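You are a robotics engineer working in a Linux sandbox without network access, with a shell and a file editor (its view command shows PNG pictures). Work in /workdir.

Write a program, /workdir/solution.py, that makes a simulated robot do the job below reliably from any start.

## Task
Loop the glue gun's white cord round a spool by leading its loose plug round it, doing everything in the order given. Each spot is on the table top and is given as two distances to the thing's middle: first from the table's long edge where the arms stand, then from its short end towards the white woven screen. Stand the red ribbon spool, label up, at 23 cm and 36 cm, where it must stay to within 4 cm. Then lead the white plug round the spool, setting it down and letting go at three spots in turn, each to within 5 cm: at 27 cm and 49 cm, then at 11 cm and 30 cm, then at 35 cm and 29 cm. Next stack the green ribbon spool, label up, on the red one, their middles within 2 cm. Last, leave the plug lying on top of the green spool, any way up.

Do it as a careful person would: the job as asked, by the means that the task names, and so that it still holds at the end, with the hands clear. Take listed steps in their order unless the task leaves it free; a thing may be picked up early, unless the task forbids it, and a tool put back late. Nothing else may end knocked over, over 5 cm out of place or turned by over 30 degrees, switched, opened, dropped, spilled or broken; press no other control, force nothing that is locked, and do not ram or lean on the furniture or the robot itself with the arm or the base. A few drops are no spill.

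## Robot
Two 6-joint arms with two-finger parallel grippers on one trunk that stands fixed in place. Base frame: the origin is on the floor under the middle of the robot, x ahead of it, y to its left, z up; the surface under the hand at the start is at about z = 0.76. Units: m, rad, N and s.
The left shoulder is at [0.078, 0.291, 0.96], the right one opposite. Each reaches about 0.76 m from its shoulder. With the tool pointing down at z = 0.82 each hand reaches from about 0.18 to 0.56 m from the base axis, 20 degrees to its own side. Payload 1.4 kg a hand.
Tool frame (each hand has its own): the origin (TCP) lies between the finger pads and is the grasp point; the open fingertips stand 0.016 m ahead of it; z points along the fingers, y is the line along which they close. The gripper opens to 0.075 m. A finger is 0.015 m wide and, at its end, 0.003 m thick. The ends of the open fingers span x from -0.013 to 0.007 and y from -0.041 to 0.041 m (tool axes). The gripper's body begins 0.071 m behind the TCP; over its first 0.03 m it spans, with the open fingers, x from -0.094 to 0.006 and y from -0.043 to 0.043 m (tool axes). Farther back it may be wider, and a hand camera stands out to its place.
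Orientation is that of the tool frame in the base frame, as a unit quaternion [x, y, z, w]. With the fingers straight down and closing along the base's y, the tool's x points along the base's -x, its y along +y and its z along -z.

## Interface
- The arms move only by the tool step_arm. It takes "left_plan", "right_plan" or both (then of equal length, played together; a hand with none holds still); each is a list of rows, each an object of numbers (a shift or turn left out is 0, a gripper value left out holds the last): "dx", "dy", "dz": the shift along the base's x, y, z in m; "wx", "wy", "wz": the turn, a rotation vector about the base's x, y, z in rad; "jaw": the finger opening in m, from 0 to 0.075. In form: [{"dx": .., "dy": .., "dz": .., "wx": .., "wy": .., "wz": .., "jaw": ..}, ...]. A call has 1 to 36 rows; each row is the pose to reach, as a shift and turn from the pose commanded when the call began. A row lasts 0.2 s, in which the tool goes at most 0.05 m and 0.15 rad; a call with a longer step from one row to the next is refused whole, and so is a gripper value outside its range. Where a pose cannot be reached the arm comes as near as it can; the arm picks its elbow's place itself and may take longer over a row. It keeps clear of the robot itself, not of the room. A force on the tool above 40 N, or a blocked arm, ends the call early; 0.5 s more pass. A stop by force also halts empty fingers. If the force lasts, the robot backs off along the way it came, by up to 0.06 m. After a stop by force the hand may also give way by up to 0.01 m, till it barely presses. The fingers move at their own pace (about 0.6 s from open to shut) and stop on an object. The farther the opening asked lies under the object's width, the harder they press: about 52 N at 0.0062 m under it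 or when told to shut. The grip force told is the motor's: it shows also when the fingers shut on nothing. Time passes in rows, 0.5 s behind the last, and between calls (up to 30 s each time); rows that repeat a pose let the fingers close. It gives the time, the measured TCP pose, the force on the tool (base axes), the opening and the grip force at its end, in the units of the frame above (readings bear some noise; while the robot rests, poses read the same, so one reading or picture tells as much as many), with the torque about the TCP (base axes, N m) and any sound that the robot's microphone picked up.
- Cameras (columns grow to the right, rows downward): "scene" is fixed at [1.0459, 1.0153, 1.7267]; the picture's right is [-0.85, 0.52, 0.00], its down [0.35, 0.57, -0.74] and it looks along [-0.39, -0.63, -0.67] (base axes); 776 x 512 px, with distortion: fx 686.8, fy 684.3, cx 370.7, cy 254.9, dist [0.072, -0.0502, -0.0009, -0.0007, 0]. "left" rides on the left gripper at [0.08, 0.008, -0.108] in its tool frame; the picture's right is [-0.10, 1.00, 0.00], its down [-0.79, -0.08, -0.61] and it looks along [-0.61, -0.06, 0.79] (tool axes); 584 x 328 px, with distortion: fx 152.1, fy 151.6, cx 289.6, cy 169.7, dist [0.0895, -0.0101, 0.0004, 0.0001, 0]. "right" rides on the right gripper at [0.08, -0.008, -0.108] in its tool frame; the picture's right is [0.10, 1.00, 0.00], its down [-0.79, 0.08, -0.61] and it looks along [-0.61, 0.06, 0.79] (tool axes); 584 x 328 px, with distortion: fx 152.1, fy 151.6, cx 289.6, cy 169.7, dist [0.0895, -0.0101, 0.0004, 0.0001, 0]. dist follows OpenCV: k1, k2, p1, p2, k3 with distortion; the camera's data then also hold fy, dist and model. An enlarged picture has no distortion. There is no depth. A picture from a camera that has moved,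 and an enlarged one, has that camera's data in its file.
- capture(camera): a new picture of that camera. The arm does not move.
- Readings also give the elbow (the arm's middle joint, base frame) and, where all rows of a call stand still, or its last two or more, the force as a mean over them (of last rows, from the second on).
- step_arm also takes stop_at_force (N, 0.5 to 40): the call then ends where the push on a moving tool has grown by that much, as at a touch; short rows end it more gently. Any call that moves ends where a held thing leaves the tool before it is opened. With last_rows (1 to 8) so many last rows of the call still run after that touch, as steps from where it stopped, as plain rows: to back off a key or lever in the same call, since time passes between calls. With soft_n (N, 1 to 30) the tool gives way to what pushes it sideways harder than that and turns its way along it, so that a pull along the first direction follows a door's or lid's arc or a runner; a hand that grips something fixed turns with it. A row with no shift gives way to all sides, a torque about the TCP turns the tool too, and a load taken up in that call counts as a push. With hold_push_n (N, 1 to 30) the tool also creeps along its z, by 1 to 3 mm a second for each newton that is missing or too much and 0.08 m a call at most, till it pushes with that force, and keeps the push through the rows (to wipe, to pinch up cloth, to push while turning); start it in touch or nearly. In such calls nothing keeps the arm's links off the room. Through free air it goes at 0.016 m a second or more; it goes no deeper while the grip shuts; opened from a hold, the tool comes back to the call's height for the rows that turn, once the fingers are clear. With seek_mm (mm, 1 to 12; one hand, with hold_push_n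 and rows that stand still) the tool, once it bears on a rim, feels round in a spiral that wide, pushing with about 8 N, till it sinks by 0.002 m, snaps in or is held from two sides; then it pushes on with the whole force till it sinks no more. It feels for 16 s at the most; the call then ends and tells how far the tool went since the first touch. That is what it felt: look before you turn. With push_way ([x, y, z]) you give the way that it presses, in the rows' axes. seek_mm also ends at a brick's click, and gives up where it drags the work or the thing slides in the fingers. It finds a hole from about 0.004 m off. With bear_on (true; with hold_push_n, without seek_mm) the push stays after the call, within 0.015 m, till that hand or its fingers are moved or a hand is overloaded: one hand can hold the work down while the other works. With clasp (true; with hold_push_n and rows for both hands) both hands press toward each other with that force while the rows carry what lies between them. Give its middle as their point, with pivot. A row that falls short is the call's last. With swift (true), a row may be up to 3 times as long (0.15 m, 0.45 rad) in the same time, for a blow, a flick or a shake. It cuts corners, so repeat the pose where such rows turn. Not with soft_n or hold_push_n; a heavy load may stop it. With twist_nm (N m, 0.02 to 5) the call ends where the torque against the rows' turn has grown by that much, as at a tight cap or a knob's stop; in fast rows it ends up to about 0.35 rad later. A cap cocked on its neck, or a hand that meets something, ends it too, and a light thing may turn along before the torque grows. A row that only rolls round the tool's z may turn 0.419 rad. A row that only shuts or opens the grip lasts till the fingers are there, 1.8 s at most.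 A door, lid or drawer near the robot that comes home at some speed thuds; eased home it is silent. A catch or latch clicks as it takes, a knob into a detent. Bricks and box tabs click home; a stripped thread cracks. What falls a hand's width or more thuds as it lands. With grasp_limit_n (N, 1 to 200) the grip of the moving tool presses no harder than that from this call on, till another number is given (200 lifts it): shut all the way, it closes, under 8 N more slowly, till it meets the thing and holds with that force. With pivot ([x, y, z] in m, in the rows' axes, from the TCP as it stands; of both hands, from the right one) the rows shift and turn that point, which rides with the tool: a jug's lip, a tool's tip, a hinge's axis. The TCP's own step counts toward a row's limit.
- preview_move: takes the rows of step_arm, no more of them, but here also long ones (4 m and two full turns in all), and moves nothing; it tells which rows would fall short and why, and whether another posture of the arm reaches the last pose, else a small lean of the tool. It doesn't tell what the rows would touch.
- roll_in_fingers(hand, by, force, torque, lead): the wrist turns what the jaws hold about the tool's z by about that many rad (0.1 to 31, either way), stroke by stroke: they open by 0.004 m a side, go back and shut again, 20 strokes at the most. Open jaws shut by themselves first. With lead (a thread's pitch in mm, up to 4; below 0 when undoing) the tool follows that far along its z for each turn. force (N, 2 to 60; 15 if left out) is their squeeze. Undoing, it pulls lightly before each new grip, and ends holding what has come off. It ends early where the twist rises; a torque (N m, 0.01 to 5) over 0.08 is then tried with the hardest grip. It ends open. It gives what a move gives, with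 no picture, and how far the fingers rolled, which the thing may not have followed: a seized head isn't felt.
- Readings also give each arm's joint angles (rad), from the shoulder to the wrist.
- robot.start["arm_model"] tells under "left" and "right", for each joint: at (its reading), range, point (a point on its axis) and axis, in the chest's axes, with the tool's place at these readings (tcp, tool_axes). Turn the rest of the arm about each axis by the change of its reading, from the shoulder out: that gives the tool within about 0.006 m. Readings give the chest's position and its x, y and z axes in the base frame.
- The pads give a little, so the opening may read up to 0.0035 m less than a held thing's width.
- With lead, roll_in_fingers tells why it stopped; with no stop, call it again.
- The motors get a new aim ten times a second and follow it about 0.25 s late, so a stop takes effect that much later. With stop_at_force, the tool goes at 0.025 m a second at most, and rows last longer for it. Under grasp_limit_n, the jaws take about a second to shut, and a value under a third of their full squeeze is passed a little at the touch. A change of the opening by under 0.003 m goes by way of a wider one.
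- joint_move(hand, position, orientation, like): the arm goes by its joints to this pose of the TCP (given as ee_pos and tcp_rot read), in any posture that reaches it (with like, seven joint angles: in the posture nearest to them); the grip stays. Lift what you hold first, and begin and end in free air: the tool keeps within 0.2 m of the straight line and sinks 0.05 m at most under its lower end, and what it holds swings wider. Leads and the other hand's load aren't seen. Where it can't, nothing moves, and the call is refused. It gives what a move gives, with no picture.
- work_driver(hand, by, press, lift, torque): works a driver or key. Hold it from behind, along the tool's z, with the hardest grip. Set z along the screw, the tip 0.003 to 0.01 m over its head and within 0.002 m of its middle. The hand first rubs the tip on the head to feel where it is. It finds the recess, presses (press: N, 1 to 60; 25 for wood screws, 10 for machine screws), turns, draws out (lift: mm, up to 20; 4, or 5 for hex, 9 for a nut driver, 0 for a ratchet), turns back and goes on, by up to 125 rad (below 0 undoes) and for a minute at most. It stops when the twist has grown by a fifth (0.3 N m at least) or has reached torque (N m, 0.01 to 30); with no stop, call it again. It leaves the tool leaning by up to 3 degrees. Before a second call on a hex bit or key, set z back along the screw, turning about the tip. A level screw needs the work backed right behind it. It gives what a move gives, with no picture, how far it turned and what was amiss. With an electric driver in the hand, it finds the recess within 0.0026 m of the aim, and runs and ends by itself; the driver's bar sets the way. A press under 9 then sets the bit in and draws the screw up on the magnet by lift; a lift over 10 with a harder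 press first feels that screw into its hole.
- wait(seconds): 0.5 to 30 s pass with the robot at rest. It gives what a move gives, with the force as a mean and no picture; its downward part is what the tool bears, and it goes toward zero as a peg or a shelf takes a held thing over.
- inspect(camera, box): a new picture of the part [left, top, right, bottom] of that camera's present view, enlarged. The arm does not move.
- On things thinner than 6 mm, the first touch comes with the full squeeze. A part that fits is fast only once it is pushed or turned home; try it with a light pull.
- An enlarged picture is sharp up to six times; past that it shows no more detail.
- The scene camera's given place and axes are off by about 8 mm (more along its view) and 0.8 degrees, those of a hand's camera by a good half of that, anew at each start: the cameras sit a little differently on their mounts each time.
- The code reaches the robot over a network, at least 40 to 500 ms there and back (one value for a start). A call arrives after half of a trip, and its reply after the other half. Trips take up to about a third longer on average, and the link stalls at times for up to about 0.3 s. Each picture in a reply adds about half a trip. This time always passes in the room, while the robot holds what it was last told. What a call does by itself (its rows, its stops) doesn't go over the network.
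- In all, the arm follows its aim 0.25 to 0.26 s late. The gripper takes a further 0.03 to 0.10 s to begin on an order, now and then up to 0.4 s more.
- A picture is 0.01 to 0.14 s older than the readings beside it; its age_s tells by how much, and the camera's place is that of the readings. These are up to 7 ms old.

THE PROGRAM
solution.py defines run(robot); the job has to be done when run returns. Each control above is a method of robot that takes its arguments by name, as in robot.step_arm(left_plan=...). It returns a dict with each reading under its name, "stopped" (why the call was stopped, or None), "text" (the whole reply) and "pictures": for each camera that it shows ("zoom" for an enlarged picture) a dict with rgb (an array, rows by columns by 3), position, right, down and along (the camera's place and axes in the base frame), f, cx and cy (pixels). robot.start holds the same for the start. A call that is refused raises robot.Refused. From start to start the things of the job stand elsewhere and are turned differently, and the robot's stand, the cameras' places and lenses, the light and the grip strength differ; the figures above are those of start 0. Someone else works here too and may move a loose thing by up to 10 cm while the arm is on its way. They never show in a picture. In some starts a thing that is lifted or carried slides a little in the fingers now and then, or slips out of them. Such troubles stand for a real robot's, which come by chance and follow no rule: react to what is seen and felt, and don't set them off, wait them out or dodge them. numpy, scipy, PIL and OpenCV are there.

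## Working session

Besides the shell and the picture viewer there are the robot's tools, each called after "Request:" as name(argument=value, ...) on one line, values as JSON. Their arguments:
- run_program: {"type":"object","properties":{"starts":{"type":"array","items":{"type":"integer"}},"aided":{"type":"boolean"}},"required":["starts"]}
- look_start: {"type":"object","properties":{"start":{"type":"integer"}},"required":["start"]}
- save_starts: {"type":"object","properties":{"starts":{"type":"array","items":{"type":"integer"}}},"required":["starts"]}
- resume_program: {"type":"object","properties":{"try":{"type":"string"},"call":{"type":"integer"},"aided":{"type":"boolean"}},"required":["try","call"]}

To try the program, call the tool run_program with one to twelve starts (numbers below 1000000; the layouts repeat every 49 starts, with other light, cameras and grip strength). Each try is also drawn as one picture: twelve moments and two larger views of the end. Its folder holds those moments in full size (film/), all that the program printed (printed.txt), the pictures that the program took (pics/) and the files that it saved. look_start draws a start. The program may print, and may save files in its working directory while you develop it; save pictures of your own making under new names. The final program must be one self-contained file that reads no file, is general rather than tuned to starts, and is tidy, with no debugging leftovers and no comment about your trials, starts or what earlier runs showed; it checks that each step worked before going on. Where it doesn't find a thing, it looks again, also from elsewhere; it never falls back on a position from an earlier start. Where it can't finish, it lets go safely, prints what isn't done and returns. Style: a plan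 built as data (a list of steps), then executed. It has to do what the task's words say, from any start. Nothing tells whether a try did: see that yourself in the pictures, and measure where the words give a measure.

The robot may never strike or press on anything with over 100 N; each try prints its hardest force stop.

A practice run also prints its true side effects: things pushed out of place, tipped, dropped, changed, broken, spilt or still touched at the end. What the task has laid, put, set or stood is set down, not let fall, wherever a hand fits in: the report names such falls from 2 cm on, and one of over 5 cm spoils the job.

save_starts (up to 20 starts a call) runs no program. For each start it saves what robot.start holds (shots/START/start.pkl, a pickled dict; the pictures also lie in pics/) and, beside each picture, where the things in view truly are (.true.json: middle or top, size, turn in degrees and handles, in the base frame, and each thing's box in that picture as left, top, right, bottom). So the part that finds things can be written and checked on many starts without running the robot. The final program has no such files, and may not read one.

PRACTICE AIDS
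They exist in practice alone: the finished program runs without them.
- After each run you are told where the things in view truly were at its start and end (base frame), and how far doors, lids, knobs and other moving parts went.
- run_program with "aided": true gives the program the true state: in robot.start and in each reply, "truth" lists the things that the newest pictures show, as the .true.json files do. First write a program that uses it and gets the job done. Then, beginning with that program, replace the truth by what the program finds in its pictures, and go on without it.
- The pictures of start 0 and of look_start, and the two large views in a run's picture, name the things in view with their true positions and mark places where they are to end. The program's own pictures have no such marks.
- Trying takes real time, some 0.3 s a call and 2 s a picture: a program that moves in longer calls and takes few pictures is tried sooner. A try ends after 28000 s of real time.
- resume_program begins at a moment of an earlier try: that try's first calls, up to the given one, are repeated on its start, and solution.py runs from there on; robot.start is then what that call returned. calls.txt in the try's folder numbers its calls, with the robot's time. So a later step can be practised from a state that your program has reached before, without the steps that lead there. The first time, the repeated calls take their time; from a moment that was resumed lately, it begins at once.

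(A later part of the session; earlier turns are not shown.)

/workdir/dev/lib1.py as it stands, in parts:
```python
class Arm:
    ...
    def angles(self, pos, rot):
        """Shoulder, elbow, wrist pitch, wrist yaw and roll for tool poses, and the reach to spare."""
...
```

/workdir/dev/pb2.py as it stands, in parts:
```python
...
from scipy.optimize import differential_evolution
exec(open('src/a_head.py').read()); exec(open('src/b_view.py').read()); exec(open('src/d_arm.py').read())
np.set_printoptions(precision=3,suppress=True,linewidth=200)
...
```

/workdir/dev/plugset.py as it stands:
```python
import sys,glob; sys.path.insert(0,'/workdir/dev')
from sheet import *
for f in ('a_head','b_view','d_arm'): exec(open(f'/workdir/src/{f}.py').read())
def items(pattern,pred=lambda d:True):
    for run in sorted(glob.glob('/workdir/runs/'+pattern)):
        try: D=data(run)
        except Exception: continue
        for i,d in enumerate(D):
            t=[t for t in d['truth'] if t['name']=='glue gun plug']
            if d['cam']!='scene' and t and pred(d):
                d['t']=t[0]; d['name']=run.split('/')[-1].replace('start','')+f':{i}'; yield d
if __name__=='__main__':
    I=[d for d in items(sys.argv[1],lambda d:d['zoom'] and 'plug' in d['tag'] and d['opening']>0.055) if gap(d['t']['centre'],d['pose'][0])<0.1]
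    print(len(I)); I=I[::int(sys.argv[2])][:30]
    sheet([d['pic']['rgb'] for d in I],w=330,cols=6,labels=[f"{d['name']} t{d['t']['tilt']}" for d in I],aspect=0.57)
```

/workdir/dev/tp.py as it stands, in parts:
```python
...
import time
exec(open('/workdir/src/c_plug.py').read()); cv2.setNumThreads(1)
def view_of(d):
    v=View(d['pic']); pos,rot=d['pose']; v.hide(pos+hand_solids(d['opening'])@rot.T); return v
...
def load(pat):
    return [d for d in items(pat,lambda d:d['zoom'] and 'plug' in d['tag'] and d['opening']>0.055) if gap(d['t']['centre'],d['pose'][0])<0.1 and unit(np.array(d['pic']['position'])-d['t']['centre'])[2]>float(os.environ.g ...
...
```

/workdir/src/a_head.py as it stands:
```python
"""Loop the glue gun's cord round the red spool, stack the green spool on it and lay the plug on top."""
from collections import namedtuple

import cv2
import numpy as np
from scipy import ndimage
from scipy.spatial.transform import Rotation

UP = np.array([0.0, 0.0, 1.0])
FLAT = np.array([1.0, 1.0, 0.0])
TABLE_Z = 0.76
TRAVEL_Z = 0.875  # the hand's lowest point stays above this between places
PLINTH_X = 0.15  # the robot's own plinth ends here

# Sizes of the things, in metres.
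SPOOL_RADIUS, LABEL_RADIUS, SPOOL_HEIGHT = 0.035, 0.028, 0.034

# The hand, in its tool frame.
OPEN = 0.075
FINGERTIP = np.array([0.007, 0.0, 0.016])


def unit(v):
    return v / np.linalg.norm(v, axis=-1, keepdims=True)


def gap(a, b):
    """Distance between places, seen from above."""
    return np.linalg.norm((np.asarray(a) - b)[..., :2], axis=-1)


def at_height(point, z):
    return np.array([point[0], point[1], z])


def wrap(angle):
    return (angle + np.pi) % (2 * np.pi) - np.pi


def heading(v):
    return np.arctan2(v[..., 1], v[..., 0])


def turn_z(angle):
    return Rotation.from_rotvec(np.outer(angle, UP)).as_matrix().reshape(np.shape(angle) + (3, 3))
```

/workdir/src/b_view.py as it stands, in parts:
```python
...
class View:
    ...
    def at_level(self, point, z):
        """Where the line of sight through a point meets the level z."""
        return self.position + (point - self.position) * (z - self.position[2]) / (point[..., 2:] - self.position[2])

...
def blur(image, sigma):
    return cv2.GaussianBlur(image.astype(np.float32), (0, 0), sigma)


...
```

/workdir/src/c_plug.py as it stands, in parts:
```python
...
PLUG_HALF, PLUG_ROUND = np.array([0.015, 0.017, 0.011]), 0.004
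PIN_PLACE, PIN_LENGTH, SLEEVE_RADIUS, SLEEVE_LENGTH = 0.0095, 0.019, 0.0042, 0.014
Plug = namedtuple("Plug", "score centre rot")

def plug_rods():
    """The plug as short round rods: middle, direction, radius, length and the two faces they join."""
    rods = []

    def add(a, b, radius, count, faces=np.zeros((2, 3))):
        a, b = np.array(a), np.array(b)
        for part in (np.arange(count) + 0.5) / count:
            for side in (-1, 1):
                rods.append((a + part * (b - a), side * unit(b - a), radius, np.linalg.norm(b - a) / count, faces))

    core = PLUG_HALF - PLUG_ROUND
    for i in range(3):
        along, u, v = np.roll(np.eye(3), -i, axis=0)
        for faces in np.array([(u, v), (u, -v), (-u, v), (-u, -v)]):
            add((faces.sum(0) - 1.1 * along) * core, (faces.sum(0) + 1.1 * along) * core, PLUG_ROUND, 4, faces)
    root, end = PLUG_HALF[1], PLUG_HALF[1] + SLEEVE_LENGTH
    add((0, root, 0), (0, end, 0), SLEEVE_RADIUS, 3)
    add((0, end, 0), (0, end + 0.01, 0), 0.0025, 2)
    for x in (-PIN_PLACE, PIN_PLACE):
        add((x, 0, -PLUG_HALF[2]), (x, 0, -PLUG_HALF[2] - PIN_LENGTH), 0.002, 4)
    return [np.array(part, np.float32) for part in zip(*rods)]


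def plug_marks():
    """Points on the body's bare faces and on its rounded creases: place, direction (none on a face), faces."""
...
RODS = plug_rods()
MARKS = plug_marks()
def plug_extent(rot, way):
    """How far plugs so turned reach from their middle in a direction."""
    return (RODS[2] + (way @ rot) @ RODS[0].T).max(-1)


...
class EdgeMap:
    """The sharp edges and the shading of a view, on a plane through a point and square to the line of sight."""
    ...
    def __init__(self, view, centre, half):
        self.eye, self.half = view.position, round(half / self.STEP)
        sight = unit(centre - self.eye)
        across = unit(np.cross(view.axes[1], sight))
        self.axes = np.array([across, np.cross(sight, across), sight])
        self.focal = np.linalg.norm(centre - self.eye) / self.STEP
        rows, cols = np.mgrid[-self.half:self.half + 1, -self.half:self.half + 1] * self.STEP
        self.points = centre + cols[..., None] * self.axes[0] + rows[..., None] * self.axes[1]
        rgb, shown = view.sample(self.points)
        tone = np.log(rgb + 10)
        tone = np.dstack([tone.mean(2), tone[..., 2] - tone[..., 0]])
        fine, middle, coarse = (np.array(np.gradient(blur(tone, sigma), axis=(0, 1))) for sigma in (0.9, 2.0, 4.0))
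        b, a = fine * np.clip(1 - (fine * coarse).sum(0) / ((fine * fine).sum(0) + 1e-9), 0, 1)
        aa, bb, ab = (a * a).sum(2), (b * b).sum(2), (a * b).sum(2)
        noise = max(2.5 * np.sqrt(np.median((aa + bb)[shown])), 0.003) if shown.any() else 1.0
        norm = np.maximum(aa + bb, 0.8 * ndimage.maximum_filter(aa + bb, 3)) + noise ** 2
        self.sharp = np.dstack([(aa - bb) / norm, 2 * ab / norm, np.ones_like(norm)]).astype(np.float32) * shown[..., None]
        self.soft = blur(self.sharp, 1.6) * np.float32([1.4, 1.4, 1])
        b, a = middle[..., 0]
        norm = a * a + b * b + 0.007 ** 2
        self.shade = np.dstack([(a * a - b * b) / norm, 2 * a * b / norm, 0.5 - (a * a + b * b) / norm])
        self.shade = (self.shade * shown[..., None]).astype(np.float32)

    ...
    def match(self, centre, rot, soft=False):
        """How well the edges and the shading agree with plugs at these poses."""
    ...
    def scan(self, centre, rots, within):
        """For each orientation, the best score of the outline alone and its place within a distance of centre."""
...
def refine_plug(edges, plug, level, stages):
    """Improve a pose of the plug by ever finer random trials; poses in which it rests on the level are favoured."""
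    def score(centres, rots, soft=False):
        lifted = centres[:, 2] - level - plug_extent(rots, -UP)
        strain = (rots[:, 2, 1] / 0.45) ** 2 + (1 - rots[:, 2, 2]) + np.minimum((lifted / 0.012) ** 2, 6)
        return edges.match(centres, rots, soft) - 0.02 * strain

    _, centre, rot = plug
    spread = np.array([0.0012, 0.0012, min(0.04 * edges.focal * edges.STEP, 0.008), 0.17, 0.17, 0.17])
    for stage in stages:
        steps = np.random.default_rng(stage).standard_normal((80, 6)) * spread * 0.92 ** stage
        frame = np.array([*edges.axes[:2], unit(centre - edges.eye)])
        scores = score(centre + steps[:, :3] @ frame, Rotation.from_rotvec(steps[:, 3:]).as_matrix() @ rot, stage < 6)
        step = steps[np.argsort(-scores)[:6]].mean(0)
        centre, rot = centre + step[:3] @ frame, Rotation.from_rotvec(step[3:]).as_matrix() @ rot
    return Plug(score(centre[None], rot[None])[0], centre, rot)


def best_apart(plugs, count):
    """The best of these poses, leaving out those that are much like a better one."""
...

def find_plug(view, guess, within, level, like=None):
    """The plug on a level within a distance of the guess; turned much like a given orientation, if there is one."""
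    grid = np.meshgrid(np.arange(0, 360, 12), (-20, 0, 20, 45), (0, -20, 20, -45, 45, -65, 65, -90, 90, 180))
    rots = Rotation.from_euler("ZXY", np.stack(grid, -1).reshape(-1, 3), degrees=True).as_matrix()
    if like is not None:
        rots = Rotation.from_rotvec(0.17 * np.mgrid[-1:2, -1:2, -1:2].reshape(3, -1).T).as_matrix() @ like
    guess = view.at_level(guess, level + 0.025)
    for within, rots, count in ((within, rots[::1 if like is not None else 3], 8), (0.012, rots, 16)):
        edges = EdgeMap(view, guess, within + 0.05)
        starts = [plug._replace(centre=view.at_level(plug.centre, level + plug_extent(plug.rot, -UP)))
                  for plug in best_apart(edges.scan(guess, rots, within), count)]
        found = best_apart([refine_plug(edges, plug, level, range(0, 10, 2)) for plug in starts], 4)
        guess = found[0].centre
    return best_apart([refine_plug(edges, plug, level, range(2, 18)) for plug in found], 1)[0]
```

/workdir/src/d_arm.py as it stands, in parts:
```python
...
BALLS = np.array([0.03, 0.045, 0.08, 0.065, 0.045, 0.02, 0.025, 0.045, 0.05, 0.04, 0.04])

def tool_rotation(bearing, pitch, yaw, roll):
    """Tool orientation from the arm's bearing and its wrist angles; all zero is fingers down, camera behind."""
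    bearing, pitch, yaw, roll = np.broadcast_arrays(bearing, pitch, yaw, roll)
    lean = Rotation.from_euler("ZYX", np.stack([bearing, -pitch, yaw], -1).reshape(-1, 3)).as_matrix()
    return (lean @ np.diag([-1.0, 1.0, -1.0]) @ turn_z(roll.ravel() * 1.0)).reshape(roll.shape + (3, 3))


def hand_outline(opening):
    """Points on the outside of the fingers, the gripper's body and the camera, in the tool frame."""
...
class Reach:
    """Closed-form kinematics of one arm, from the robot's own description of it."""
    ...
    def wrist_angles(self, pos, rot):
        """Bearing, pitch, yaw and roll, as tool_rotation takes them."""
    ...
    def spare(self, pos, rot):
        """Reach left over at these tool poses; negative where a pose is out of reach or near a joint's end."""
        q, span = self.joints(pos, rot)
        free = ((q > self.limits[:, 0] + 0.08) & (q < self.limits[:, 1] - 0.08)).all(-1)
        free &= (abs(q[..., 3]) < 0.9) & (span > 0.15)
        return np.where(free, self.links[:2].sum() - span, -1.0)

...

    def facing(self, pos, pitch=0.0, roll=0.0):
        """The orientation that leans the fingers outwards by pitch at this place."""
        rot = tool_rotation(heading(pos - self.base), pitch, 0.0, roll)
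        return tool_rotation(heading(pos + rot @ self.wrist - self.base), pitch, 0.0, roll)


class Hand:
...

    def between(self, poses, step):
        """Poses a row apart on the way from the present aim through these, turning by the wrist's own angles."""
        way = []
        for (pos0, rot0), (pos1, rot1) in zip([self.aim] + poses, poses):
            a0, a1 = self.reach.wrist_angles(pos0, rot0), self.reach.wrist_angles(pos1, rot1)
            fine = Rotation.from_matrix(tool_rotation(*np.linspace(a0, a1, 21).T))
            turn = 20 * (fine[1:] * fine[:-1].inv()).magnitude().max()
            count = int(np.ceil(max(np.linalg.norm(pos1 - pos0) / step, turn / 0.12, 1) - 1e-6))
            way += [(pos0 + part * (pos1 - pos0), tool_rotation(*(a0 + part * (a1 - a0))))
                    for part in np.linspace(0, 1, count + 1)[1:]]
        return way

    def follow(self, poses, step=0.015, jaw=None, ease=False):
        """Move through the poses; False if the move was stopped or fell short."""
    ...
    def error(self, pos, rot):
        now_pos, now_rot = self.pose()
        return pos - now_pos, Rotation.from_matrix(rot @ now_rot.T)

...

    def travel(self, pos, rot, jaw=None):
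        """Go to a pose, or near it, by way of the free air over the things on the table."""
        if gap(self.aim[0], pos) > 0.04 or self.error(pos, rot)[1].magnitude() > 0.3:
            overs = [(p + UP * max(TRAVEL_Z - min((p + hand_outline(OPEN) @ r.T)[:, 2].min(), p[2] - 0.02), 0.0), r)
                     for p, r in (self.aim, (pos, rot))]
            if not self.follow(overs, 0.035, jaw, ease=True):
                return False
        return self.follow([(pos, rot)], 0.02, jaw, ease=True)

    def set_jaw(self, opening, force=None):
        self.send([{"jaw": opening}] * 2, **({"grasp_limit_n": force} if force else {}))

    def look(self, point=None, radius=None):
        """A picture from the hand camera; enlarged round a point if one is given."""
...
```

View /workdir/dev/a.png

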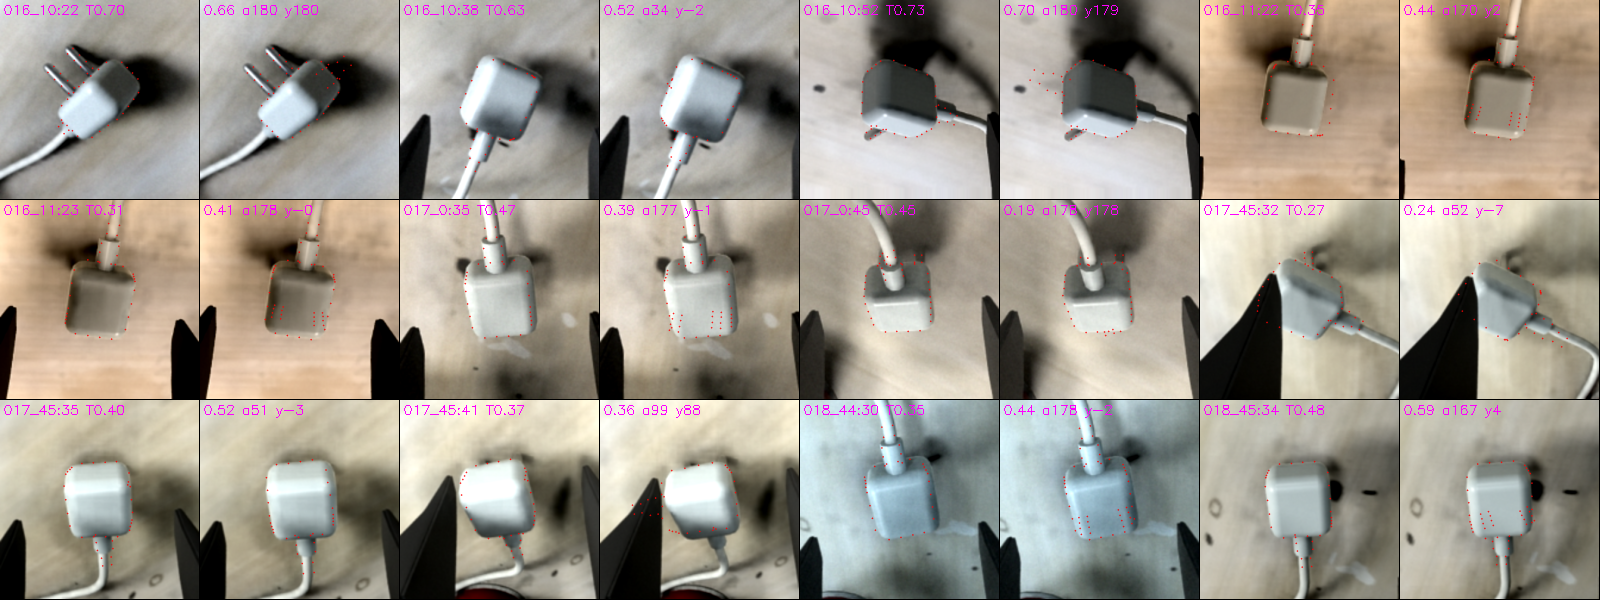

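```bash
cd /workdir && python3 - <<'EOF'
s=open('src/c_plug.py').read()
s=s.replace("""    return best_apart([refine_plug(edges, plug, level, range(2, 18)) for plug in found], 1)[0]
""","""    best = best_apart([refine_plug(edges, plug, level, range(2, 18)) for plug in found], 1)[0]
    if like is not None:
        return best
    twins = [best._replace(rot=best.rot @ twin) for twin in Rotation.create_group("O").as_matrix()]
    twins = best_apart([refine_plug(edges, plug, level, (5, 8, 11)) for plug in twins], 3)
    return best_apart([best] + [refine_plug(edges, plug, level, range(2, 18)) for plug in twins], 1)[0]
""")
s=s.replace("(1 - rots[:, 2, 2]) + np.minimum((lifted / 0.012) ** 2, 6)","(1 - rots[:, 2, 2]) ** 2 + np.minimum((lifted / 0.018) ** 2, 6)")
s=s.replace("min(0.04 * edges.focal * edges.STEP, 0.008)","min(0.055 * edges.focal * edges.STEP, 0.01)")
open('src/c_plug.py','w').write(s)
EOF
cd dev; rm ref.pkl; STEEP=0.5 timeout 570 python3 tp2.py
```

```text
109 103 bad 16 of which search fail 3 yaw bad 6 pos bad 10 time 2.33 score [0.23 0.35 0.55]
```

View /workdir/dev/a.png

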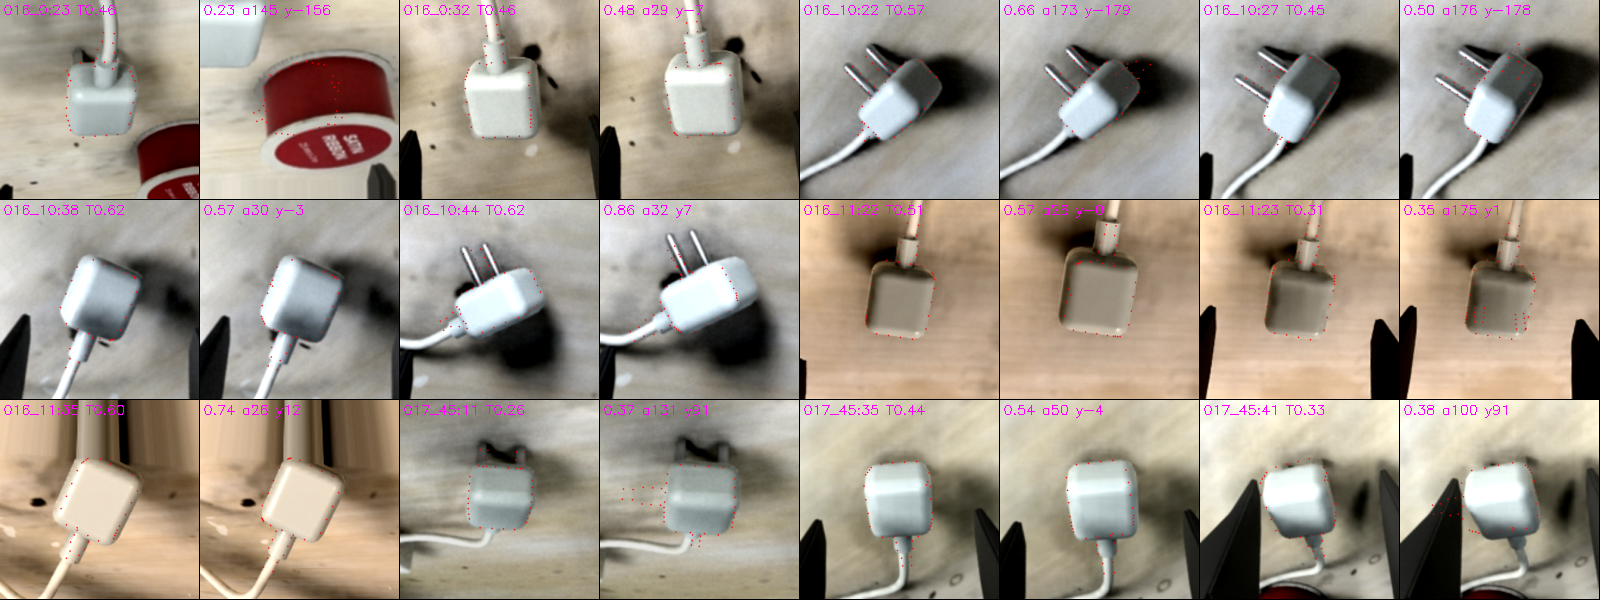

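```bash
cd /workdir/dev && cat > cal.py <<'EOF'
from tp import *
import pickle
I=load('01[678]*'); R=pickle.load(open('ref.pkl','rb'))
S=[(view_of(d),Plug(*r),TABLE_Z+(0 if d['t']['centre'][2]<0.80 else 0.068)) for d,r in zip(I,R) if r is not None and r[0]>0.5][:50]
E=[EdgeMap(v,p.centre,0.06) for v,p,l in S]
for e in E: e.sharp=blur(e.sharp,0.6)
P=[p for v,p,l in S]
names='hy hz round pinx piny pinl pinr sr sl sz cr'.split()
q=np.array([17,11,4,9.5,0,19,2,4.2,14,0,2.5])
def setq(q):
    global RODS,MARKS,PLUG_HALF,PLUG_ROUND
    hy,hz,rd,px,py,pl,pr,sr,sl,sz,cr=q/1000; PLUG_HALF=np.array([0.015,hy,hz]); PLUG_ROUND=rd
    rods=[]
    def add(a,b,radius,count,faces=np.zeros((2,3))):
        a,b=np.array(a),np.array(b)
        for part in (np.arange(count)+0.5)/count:
            for side in(-1,1): rods.append((a+part*(b-a),side*unit(b-a),radius,np.linalg.norm(b-a)/count,faces))
    core=PLUG_HALF-rd
    for i in range(3):
        along,u,v=np.roll(np.eye(3),-i,axis=0)
        for faces in np.array([(u,v),(u,-v),(-u,v),(-u,-v)]): add((faces.sum(0)-1.1*along)*core,(faces.sum(0)+1.1*along)*core,rd,4,faces)
    add((0,hy,sz),(0,hy+sl,sz),sr,3); add((0,hy+sl,sz),(0,hy+sl+0.01,sz),cr,2)
    for x in(-px,px): add((x,py,-hz),(x,py,-hz-pl),pr,4)
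    import tp; tp.PLUG_HALF=PLUG_HALF; tp.PLUG_ROUND=rd; tp.RODS=[np.array(p,np.float32) for p in zip(*rods)]; tp.MARKS=tp.plug_marks()
def tot(): return np.mean([e.match(p.centre[None],p.rot[None])[0] for e,p in zip(E,P)])
print(len(S))
for it in range(7):
    setq(q); P=[max([refine_plug(e,p,s[2],range(a,32)) for a in(10,)],key=lambda p:p.score) for e,p,s in zip(E,P,S)]
    for i in range(len(q)):
        c=[]
        for d in(-1,-0.5,-0.2,0,0.2,0.5,1):
            t=q.copy(); t[i]+=d; setq(t); c.append((tot(),d))
        q[i]+=max(c)[1]*1.3
    setq(q); print(it,round(tot(),3),dict(zip(names,q.round(1).tolist())))
EOF
STEEP=0.5 timeout 570 python3 cal.py
```

```text
50
0 0.563 {'hy': 17.0, 'hz': 11.0, 'round': 4.3, 'pinx': 9.5, 'piny': 0.0, 'pinl': 19.3, 'pinr': 1.7, 'sr': 4.2, 'sl': 14.6, 'sz': 0.3, 'cr': 1.8}
1 0.594 {'hy': 17.0, 'hz': 11.0, 'round': 4.3, 'pinx': 9.5, 'piny': 0.0, 'pinl': 19.5, 'pinr': 1.7, 'sr': 4.2, 'sl': 14.9, 'sz': 0.3, 'cr': 1.8}
2 0.595 {'hy': 17.0, 'hz': 11.0, 'round': 4.3, 'pinx': 9.5, 'piny': 0.0, 'pinl': 19.5, 'pinr': 1.7, 'sr': 4.2, 'sl': 14.9, 'sz': 0.5, 'cr': 1.8}
3 0.599 {'hy': 17.0, 'hz': 11.0, 'round': 4.3, 'pinx': 9.8, 'piny': -0.3, 'pinl': 19.5, 'pinr': 1.7, 'sr': 4.2, 'sl': 15.6, 'sz': 0.5, 'cr': 1.8}
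4 0.606 {'hy': 17.0, 'hz': 11.0, 'round': 4.3, 'pinx': 9.8, 'piny': -0.3, 'pinl': 19.8, 'pinr': 1.7, 'sr': 4.2, 'sl': 15.6, 'sz': 0.5, 'cr': 1.8}
5 0.605 {'hy': 17.0, 'hz': 11.0, 'round': 4.3, 'pinx': 9.8, 'piny': -0.3, 'pinl': 19.8, 'pinr': 1.7, 'sr': 4.2, 'sl': 15.6, 'sz': 0.5, 'cr': 1.8}
6 0.605 {'hy': 17.0, 'hz': 11.0, 'round': 4.3, 'pinx': 9.8, 'piny': -0.3, 'pinl': 19.8, 'pinr': 1.7, 'sr': 4.2, 'sl': 15.6, 'sz': 0.5, 'cr': 1.8}
```

```bash
cd /workdir && python3 - <<'EOF'
s=open('src/c_plug.py').read()
s=s.replace("PIN_PLACE, PIN_LENGTH, SLEEVE_RADIUS, SLEEVE_LENGTH = 0.0095, 0.019, 0.0042, 0.014\nPlug = namedtuple(\"Plug\", \"score centre rot\")",
"PIN_PLACE, PIN_RADIUS, PIN_LENGTH = 0.0096, 0.0018, 0.02\nSLEEVE_RADIUS, SLEEVE_LENGTH, CORD_RADIUS = 0.0042, 0.0155, 0.0019\nPlug = namedtuple(\"Plug\", \"score centre rot\")\nSighting = namedtuple(\"Sighting\", \"edges level poses\")")
s=s.replace("0.0025, 2)","CORD_RADIUS, 2)").replace("PIN_LENGTH), 0.002, 4)","PIN_LENGTH), PIN_RADIUS, 4)")
s=s.replace("""        self.sharp = np.dstack([(aa - bb) / norm, 2 * ab / norm, np.ones_like(norm)]).astype(np.float32) * shown[..., None]
        self.soft = blur(self.sharp, 1.6) * np.float32([1.4, 1.4, 1])""","""        self.sharp = blur(np.dstack([(aa - bb) / norm, 2 * ab / norm, np.ones_like(norm)]) * shown[..., None], 0.55)
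        self.soft = blur(self.sharp, 1.5) * np.float32([1.4, 1.4, 1])""")
i=s.index("def find_plug")
s=s[:i]+'''def find_plug(view, guess, within, level):
    """The likeliest poses of a plug that rests on a level within a distance of the guess."""
    grid = np.meshgrid(np.arange(0, 360, 12), (-20, 0, 20, 45), (0, -20, 20, -45, 45, -65, 65, -90, 90, 180))
    rots = Rotation.from_euler("ZXY", np.stack(grid, -1).reshape(-1, 3), degrees=True).as_matrix()
    guess = view.at_level(guess, level + 0.025)
    for within, rots, count in ((within, rots[::3], 14), (0.012, rots, 16)):
        edges = EdgeMap(view, guess, within + 0.05)
        starts = [plug._replace(centre=view.at_level(plug.centre, level + plug_extent(plug.rot, -UP)))
                  for plug in best_apart(edges.scan(guess, rots, within), count)]
        found = best_apart([refine_plug(edges, plug, level, range(0, 10, 2)) for plug in starts], 4)
        guess = found[0].centre
    found = best_apart([refine_plug(edges, plug, level, range(2, 18)) for plug in found], 4)
    twins = [found[0]._replace(rot=found[0].rot @ twin) for twin in Rotation.create_group("O").as_matrix()]
    twins = best_apart([refine_plug(edges, plug, level, (5, 8, 11)) for plug in twins], 3)
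    found += [refine_plug(edges, plug, level, range(2, 18)) for plug in twins]
    return Sighting(edges, level, best_apart(found, 3))


def agreed_plug(sightings):
    """The pose that suits all these sightings of a plug at rest best, placed as in the last of them."""
    if len(sightings) == 1:
        return sightings[0].poses[0]
    fits = [[refine_plug(edges, poses[0]._replace(rot=plug.rot), level, range(10, 24, 2)) for edges, level, poses in sightings]
            for sighting in sightings for plug in sighting.poses]
    return max(fits, key=lambda plugs: sum(plug.score for plug in plugs))[-1]


'''
open('src/c_plug.py','w').write(s)

s=open('src/a_head.py').read()
s=s.replace("TRAVEL_Z = 0.875","TRAVEL_Z = 0.895").replace("PLINTH_X = 0.15  # the robot's own plinth ends here","PLINTH_X, PLINTH_Z = 0.152, 0.845  # the front and the top of the robot's own plinth")
open('src/a_head.py','w').write(s)

s=open('src/d_arm.py').read()
s=s.replace('''    def facing(self, pos''','''    def room(self, pos, rot):
        """How far the hand stays from the robot's plinth and from the foot of its own arm."""
        balls = self.balls(pos, rot)
        plinth = outside(balls[..., 0] - PLINTH_X, balls[..., 2] - PLINTH_Z)
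        foot = outside(gap(balls, self.base) - 0.055, balls[..., 2] - self.base[2])
        return np.minimum((np.minimum(plinth, foot) - BALLS).min(-1), gap(pos + rot @ self.wrist, self.base) - 0.06)

    def facing(self, pos''')
s=s.replace('''def tool_rotation(''','''def outside(a, b):
    """Distance from a corner-shaped solid, given the distances beyond its two faces; negative inside it."""
    return np.hypot(np.maximum(a, 0), np.maximum(b, 0)) + np.minimum(np.maximum(a, b), 0)


def tool_rotation(''')
s=s.replace('''            a0, a1 = self.reach.wrist_angles(pos0, rot0), self.reach.wrist_angles(pos1, rot1)
''','''            a0, a1 = self.reach.wrist_angles(pos0, rot0), self.reach.wrist_angles(pos1, rot1)
''')
i=s.index("    def travel("); j=s.index("    def set_jaw")
s=s[:i]+'''    def travel(self, pos, rot, jaw=None):
        """Go to a pose, or near it, by way of the free air over the things on the table."""
        def raised(pos, rot):
            return pos + UP * max(TRAVEL_Z - (pos + hand_outline(OPEN) @ rot.T)[:, 2].min(), 0.0), rot

        if gap(self.aim[0], pos) > 0.04 or self.error(pos, rot)[1].magnitude() > 0.3:
            start = raised(*self.aim)
            over = [raised(*pose) for pose in self.between([raised(pos, rot)], 0.035, start)]
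            if not self.follow([start] + over, 0.04, jaw, ease=True):
                return False
        return self.follow([(pos, rot)], 0.02, jaw, ease=True)

'''+s[j:]
s=s.replace('''    def between(self, poses, step):
        """Poses a row apart on the way from the present aim through these, turning by the wrist's own angles."""
        way = []
        for (pos0, rot0), (pos1, rot1) in zip([self.aim] + poses, poses):''','''    def between(self, poses, step, start=None):
        """Poses a row apart on the way from the present aim through these, turning by the wrist's own angles."""
        way = []
        for (pos0, rot0), (pos1, rot1) in zip([start or self.aim] + poses, poses):''')
s=s.replace("turn / 0.12, 1) - 1e-6))","turn / 0.13, 1) - 1e-6))")
open('src/d_arm.py','w').write(s)
EOF
cat runs/018_start11/printed.txt 2>/dev/null | head; ls runs/018_start11; sed -n 1,200p runs/018_start11/log.txt | cut -c1-150 | sed -n 1,45p
```

```text
calls.txt
data.pkl
film
film.png
log.txt
pics
printed.txt
solution.py
origin [0.48 0.04 0.76]
   PLUG [0.611, -0.067, 0.78] 5.0 1 [[0.509, -0.083, 0.777], [0.34, -0.191, 0.777]] call 1
start plug [0.611, -0.067, 0.78] 5.0 1 [[0.509, -0.083, 0.777], [0.34, -0.191, 0.777]] [] call 2
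PLAN red right 20.6265
spool red (array([ 0.5096, -0.082 ,  0.7884]), np.float32(1.4438313))
spool red (array([ 0.511 , -0.0806,  0.7884]), np.float32(1.438449))
  off [-0.001   0.0004  0.0004]
  at [ 0.0031  0.0012 -0.    ]
  opening 0.0684
  down 0.0128 0.002 -0.0123
  down 0.0112 0.0016 -0.0147
  down 0.0091 0.0021 -0.0166
  down 0.0085 0.0006 -0.02
spool red (array([0.4831, 0.0398, 0.7928]), np.float32(1.4382794))
PLAN green right 0.0
spool green (array([ 0.3408, -0.1953,  0.7906]), np.float32(1.4456741))
spool green (array([ 0.3415, -0.1939,  0.7906]), np.float32(1.4358104))
  off [0.0006 0.0015 0.    ]
spool green (array([ 0.3415, -0.1932,  0.7906]), np.float32(1.4310899))
  off [-0.0003  0.0006  0.    ]
  at [ 0.0013 -0.0004 -0.    ]
  opening 0.0691
  down 0.0075 0.0044 -0.0029
  down 0.0021 0.0054 -0.0015
  down -0.0016 0.0037 -0.0018
  down -0.0037 0.0021 -0.0037
  down -0.004 0.0003 -0.0074
  down -0.0042 0.0002 -0.0112
spool green (array([ 0.3525, -0.2973,  0.7889]), np.float32(1.464291))
   PLUG [0.611, -0.067, 0.78] 5.0 1 [[0.483, 0.04, 0.777], [0.352, -0.295, 0.777]] call 46
  plan left 2.2102 take/put 0.3137 1.5365 lean twist tip short [52. 11. -6. 52.]
  plan right 1.2794 take/put 0.2236 0.6958 lean twist tip short [-52. -11.  -6. -43.]
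   PLUG [0.611, -0.067, 0.78] 5.0 1 [[0.483, 0.04, 0.777], [0.352, -0.295, 0.777]] call 49
   PLUG [0.611, -0.067, 0.78] 5.0 1 [[0.483, 0.04, 0.777], [0.352, -0.295, 0.777]] call 52
  opening 0.0293 [0.0011 0.0003 0.0012]
   PLUG [0.615, -0.067, 0.782] -4.0 11 [[0.483, 0.04, 0.777], [0.352, -0.295, 0.777]] call 55
s1.1 plug [0.56, -0.097, 0.795] -13.0 6 [[0.483, 0.04, 0.777], [0.352, -0.295, 0.777]] [([0.773, -0.18, 0.773], 90.0), ([0.871, 0.031, 0.792], 74.0)] 
s1.2 plug [0.399, -0.112, 0.798] -29.0 5 [[0.483, 0.04, 0.777], [0.352, -0.295, 0.777]] [([0.773, -0.18, 0.773], 90.0)] call 60
s1.3 plug [0.504, -0.104, 0.792] -54.0 5 [[0.483, 0.04, 0.777], [0.352, -0.295, 0.777]] [([0.773, -0.18, 0.773], 90.0), ([0.871, 0.031, 0.792], 74.0)]
  down 0.001 0.0052 0.0012
  down -0.0008 0.0018 -0.001
  down -0.0035 0.0027 -0.0023
  down -0.0039 0.0004 -0.0059
  down -0.0042 0.0003 -0.0096
  carried 0.0293
```

```bash
cd /workdir && cat > dev/far.py <<'EOF'
import pickle,numpy as np
for f in('a_head','b_view','d_arm'): exec(open(f'src/{f}.py').read())
S=pickle.load(open('shots/0/start.pkl','rb')); R=Reach(S['arm_model']['right'],np.array(S['chest position']))
for rel in [(-0.22,-0.48,0.36),(-0.22,-0.48,0.3),(-0.16,-0.54,0.33),(-0.2,-0.3,0.25),(-0.15,-0.3,0.25),(-0.2,-0.1,0.12),(-0.2,0.1,0.04),(-0.16,0.1,0.04)]:
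    out=[]
    for cx in(0.15,0.25):
        for cy in(0.4,0.5):
            p=np.array([cx+0.23+rel[0],cy-0.36+rel[1],0.76+rel[2]]); ok=[]
            for pit in np.arange(-0.9,1.3,0.1):
                r=tool_rotation(heading(p-R.base),pit,0,np.array([-1.5,0,1.5])); P=p+np.zeros((3,1))
                if ((R.spare(P,r)>0)&(R.room(P,r)>0.005)).all(): ok.append(round(pit,1))
            out.append(f'{min(ok):.1f}..{max(ok):.1f}' if ok else 'none')
    print(rel,out)
EOF
python3 dev/far.py; sed -n 1,200p sur/p9.py | head -50; cat sur/p4.py | head -40
```

```text
(-0.22, -0.48, 0.36) ['0.6..0.8', 'none', '0.5..1.2', '0.5..1.1']
(-0.22, -0.48, 0.3) ['0.4..0.8', 'none', '0.3..1.2', '0.3..1.1']
(-0.16, -0.54, 0.33) ['0.4..1.2', '0.5..1.0', '0.4..1.2', '0.4..1.2']
(-0.2, -0.3, 0.25) ['0.3..0.5', '0.1..0.9', '-0.0..1.1', '-0.0..1.1']
(-0.15, -0.3, 0.25) ['0.1..0.8', '-0.0..1.1', '-0.0..1.1', '0.1..1.2']
(-0.2, -0.1, 0.12) ['-0.5..0.6', '-0.2..0.9', '-0.3..0.8', '-0.1..1.0']
(-0.2, 0.1, 0.04) ['none', 'none', 'none', 'none']
(-0.16, 0.1, 0.04) ['none', 'none', '0.2..0.7', '0.5..0.7']
from p7 import *
_run=Sim.run
def run2(s,t):
    _run(s,t)
    if hasattr(s,'ymin'):
        c=s.d.xpos[1:s.n+1]; k=(c[:,2]<0.025)&(c[:,0]<0.22)
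        if k.any(): s.ymin=min(s.ymin,c[k,1].min())
Sim.run=run2
V={'a':"[(-0.05,-0.15,0.08,0,0),(-0.2,-0.3,0.25,0,0),(-0.28,-0.5,0.33,0,0),(-0.2,-0.3,0.25,-20,0),(-0.2,-0.1,0.12,-60,0),(-0.2,0.1,0.02,-110,0,1),(-0.13,0.06,0.01,-100,0)]",
'b':"[(-0.05,-0.15,0.08,0,0),(-0.2,-0.3,0.15,0,0),(-0.3,-0.55,0.2,0,0),(-0.2,-0.35,0.15,-20,0),(-0.2,-0.1,0.05,-60,0),(-0.2,0.1,0.01,-110,0,1),(-0.13,0.06,0.01,-100,0)]",
'c':"[(-0.05,-0.15,0.08,0,0),(-0.18,-0.33,0.2,0,0),(-0.18,-0.35,0.35,0,0),(-0.2,-0.3,0.1,-40,0),(-0.2,-0.1,0.03,-80,0),(-0.2,0.1,0.01,-120,0,1),(-0.13,0.06,0.01,-100,0)]",
'd':"[(-0.05,-0.15,0.08,0,0),(-0.2,-0.3,0.15,0,0),(-0.3,-0.55,0.2,0,0),(-0.2,-0.35,0.15,0,0),(-0.2,-0.1,0.05,-20,0),(-0.2,0.1,0.01,-40,0,1),(-0.13,0.06,0.01,-40,0)]"}
def job(a):
    h,k,v=a; s=start(h,KW[k],(0.1,0.33)); s.ymin=0; s.frames=[]
    r=carry(s,eval(V[v])); L=[f'{v} {h:4d} {k}',err(s,S2),f'r{r:.0f} t{s.state()[2]:.0f} red{s.maxred*100:.1f} L{Lfree(s):.2f} y{s.ymin:.2f} |']
    r=carry(s,[(-0.12,0.12,0.01,-30,0),(0,0.15,0.01,-70,0),(0.09,0.1,0.01,-80,0),(0.093,0.09,0.01,-50,0)]); s.snap(f'{v} h{h}')
    return L+[err(s,S3),f'r{r:.0f} t{s.state()[2]:.0f} red{s.maxred*100:.1f} y{s.ymin:.2f}'],s.frames[-1:]
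if __name__=='__main__':
    H=(-110,-55,-20,20,95)
    with Pool(2) as p: r=p.map(job,[(h,k,v) for v in V for k in(0,) for h in H],1)
    for L,_ in r: print(*L)
    save([sum([fr for _,fr in r[i:i+10]],[]) for i in range(0,len(r),10)],scale=0.85)
from p2 import *
def carry(s,P,level=0.0,rel=True):
    """rows x,y,dz,turn,roll[,snap]"""
    s.grab(); r0=R.from_matrix(s.rot()); z=0.03
    for p in P:
        want=R.from_euler('ZX',[p[3],p[4]],degrees=True)*r0
        s.move(np.r_[p[:2],z+p[2]],rotvec=(want*R.from_quat(s.d.mocap_quat[0],scalar_first=True).inv()).as_rotvec(),v=0.15)
        if len(p)>5: s.snap(f'L{Lfree(s):.2f}')
    y=s.state()[1]; s.release(level); return (s.state()[1]-y+180)%360-180
def f7(a):
    h,kw,o=a; s=start(h,kw,(0.1,0.33)); L=[f'{h:4d}']; red=lambda:f'red{s.maxred*100:.1f}'
    r=carry(s,eval(o['P2'])); L+=['|',err(s,S2),f'r{r:.0f} t{s.state()[2]:.0f}',red(),f'L{Lfree(s):.2f}']; s.snap(f'h{h}')
    r=carry(s,eval(o['P3'])); L+=['|',err(s,S3),f'r{r:.0f} t{s.state()[2]:.0f}',red(),f'L{Lfree(s):.2f}',f'w{s.winding():.0f}']; s.snap()
    s.put('green',s.pos('red')+[0,0,0.0345]); g=s.pos('green')[:2]; p=s.pos()
    r=carry(s,eval(o['P4']),level=0.068); L+=['|',ontop(s),f'r{r:.0f}',red(),f'w{s.winding():.0f}']; s.snap()
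    return L,s.frames
O=dict(P2="[(-0.05,-0.17,0.08,0,0),(-0.25,-0.58,0.26,20,0,1),(-0.22,-0.35,0.08,-30,0,1),(-0.2,-0.1,0.02,-80,0),(-0.17,0.08,0.01,-120,0,1),(-0.13,0.06,0.01,-100,0)]",
  P3="[(-0.12,0.12,0.01,-30,0),(0,0.15,0.01,-60,0),(0.1,0.09,0.01,-70,0),(0.1,0.085,0.01,-50,0)]",
  P4="[(p[0],p[1],0.085,0,0),(g[0]-0.02,g[1]-0.02,0.085,-30,0),(g[0],g[1],0.085,-15,0)]")
if __name__=='__main__':
    t=time.time(); test(f7,{},{**O,**eval(sys.argv[1])},scale=1); print(time.time()-t)
```

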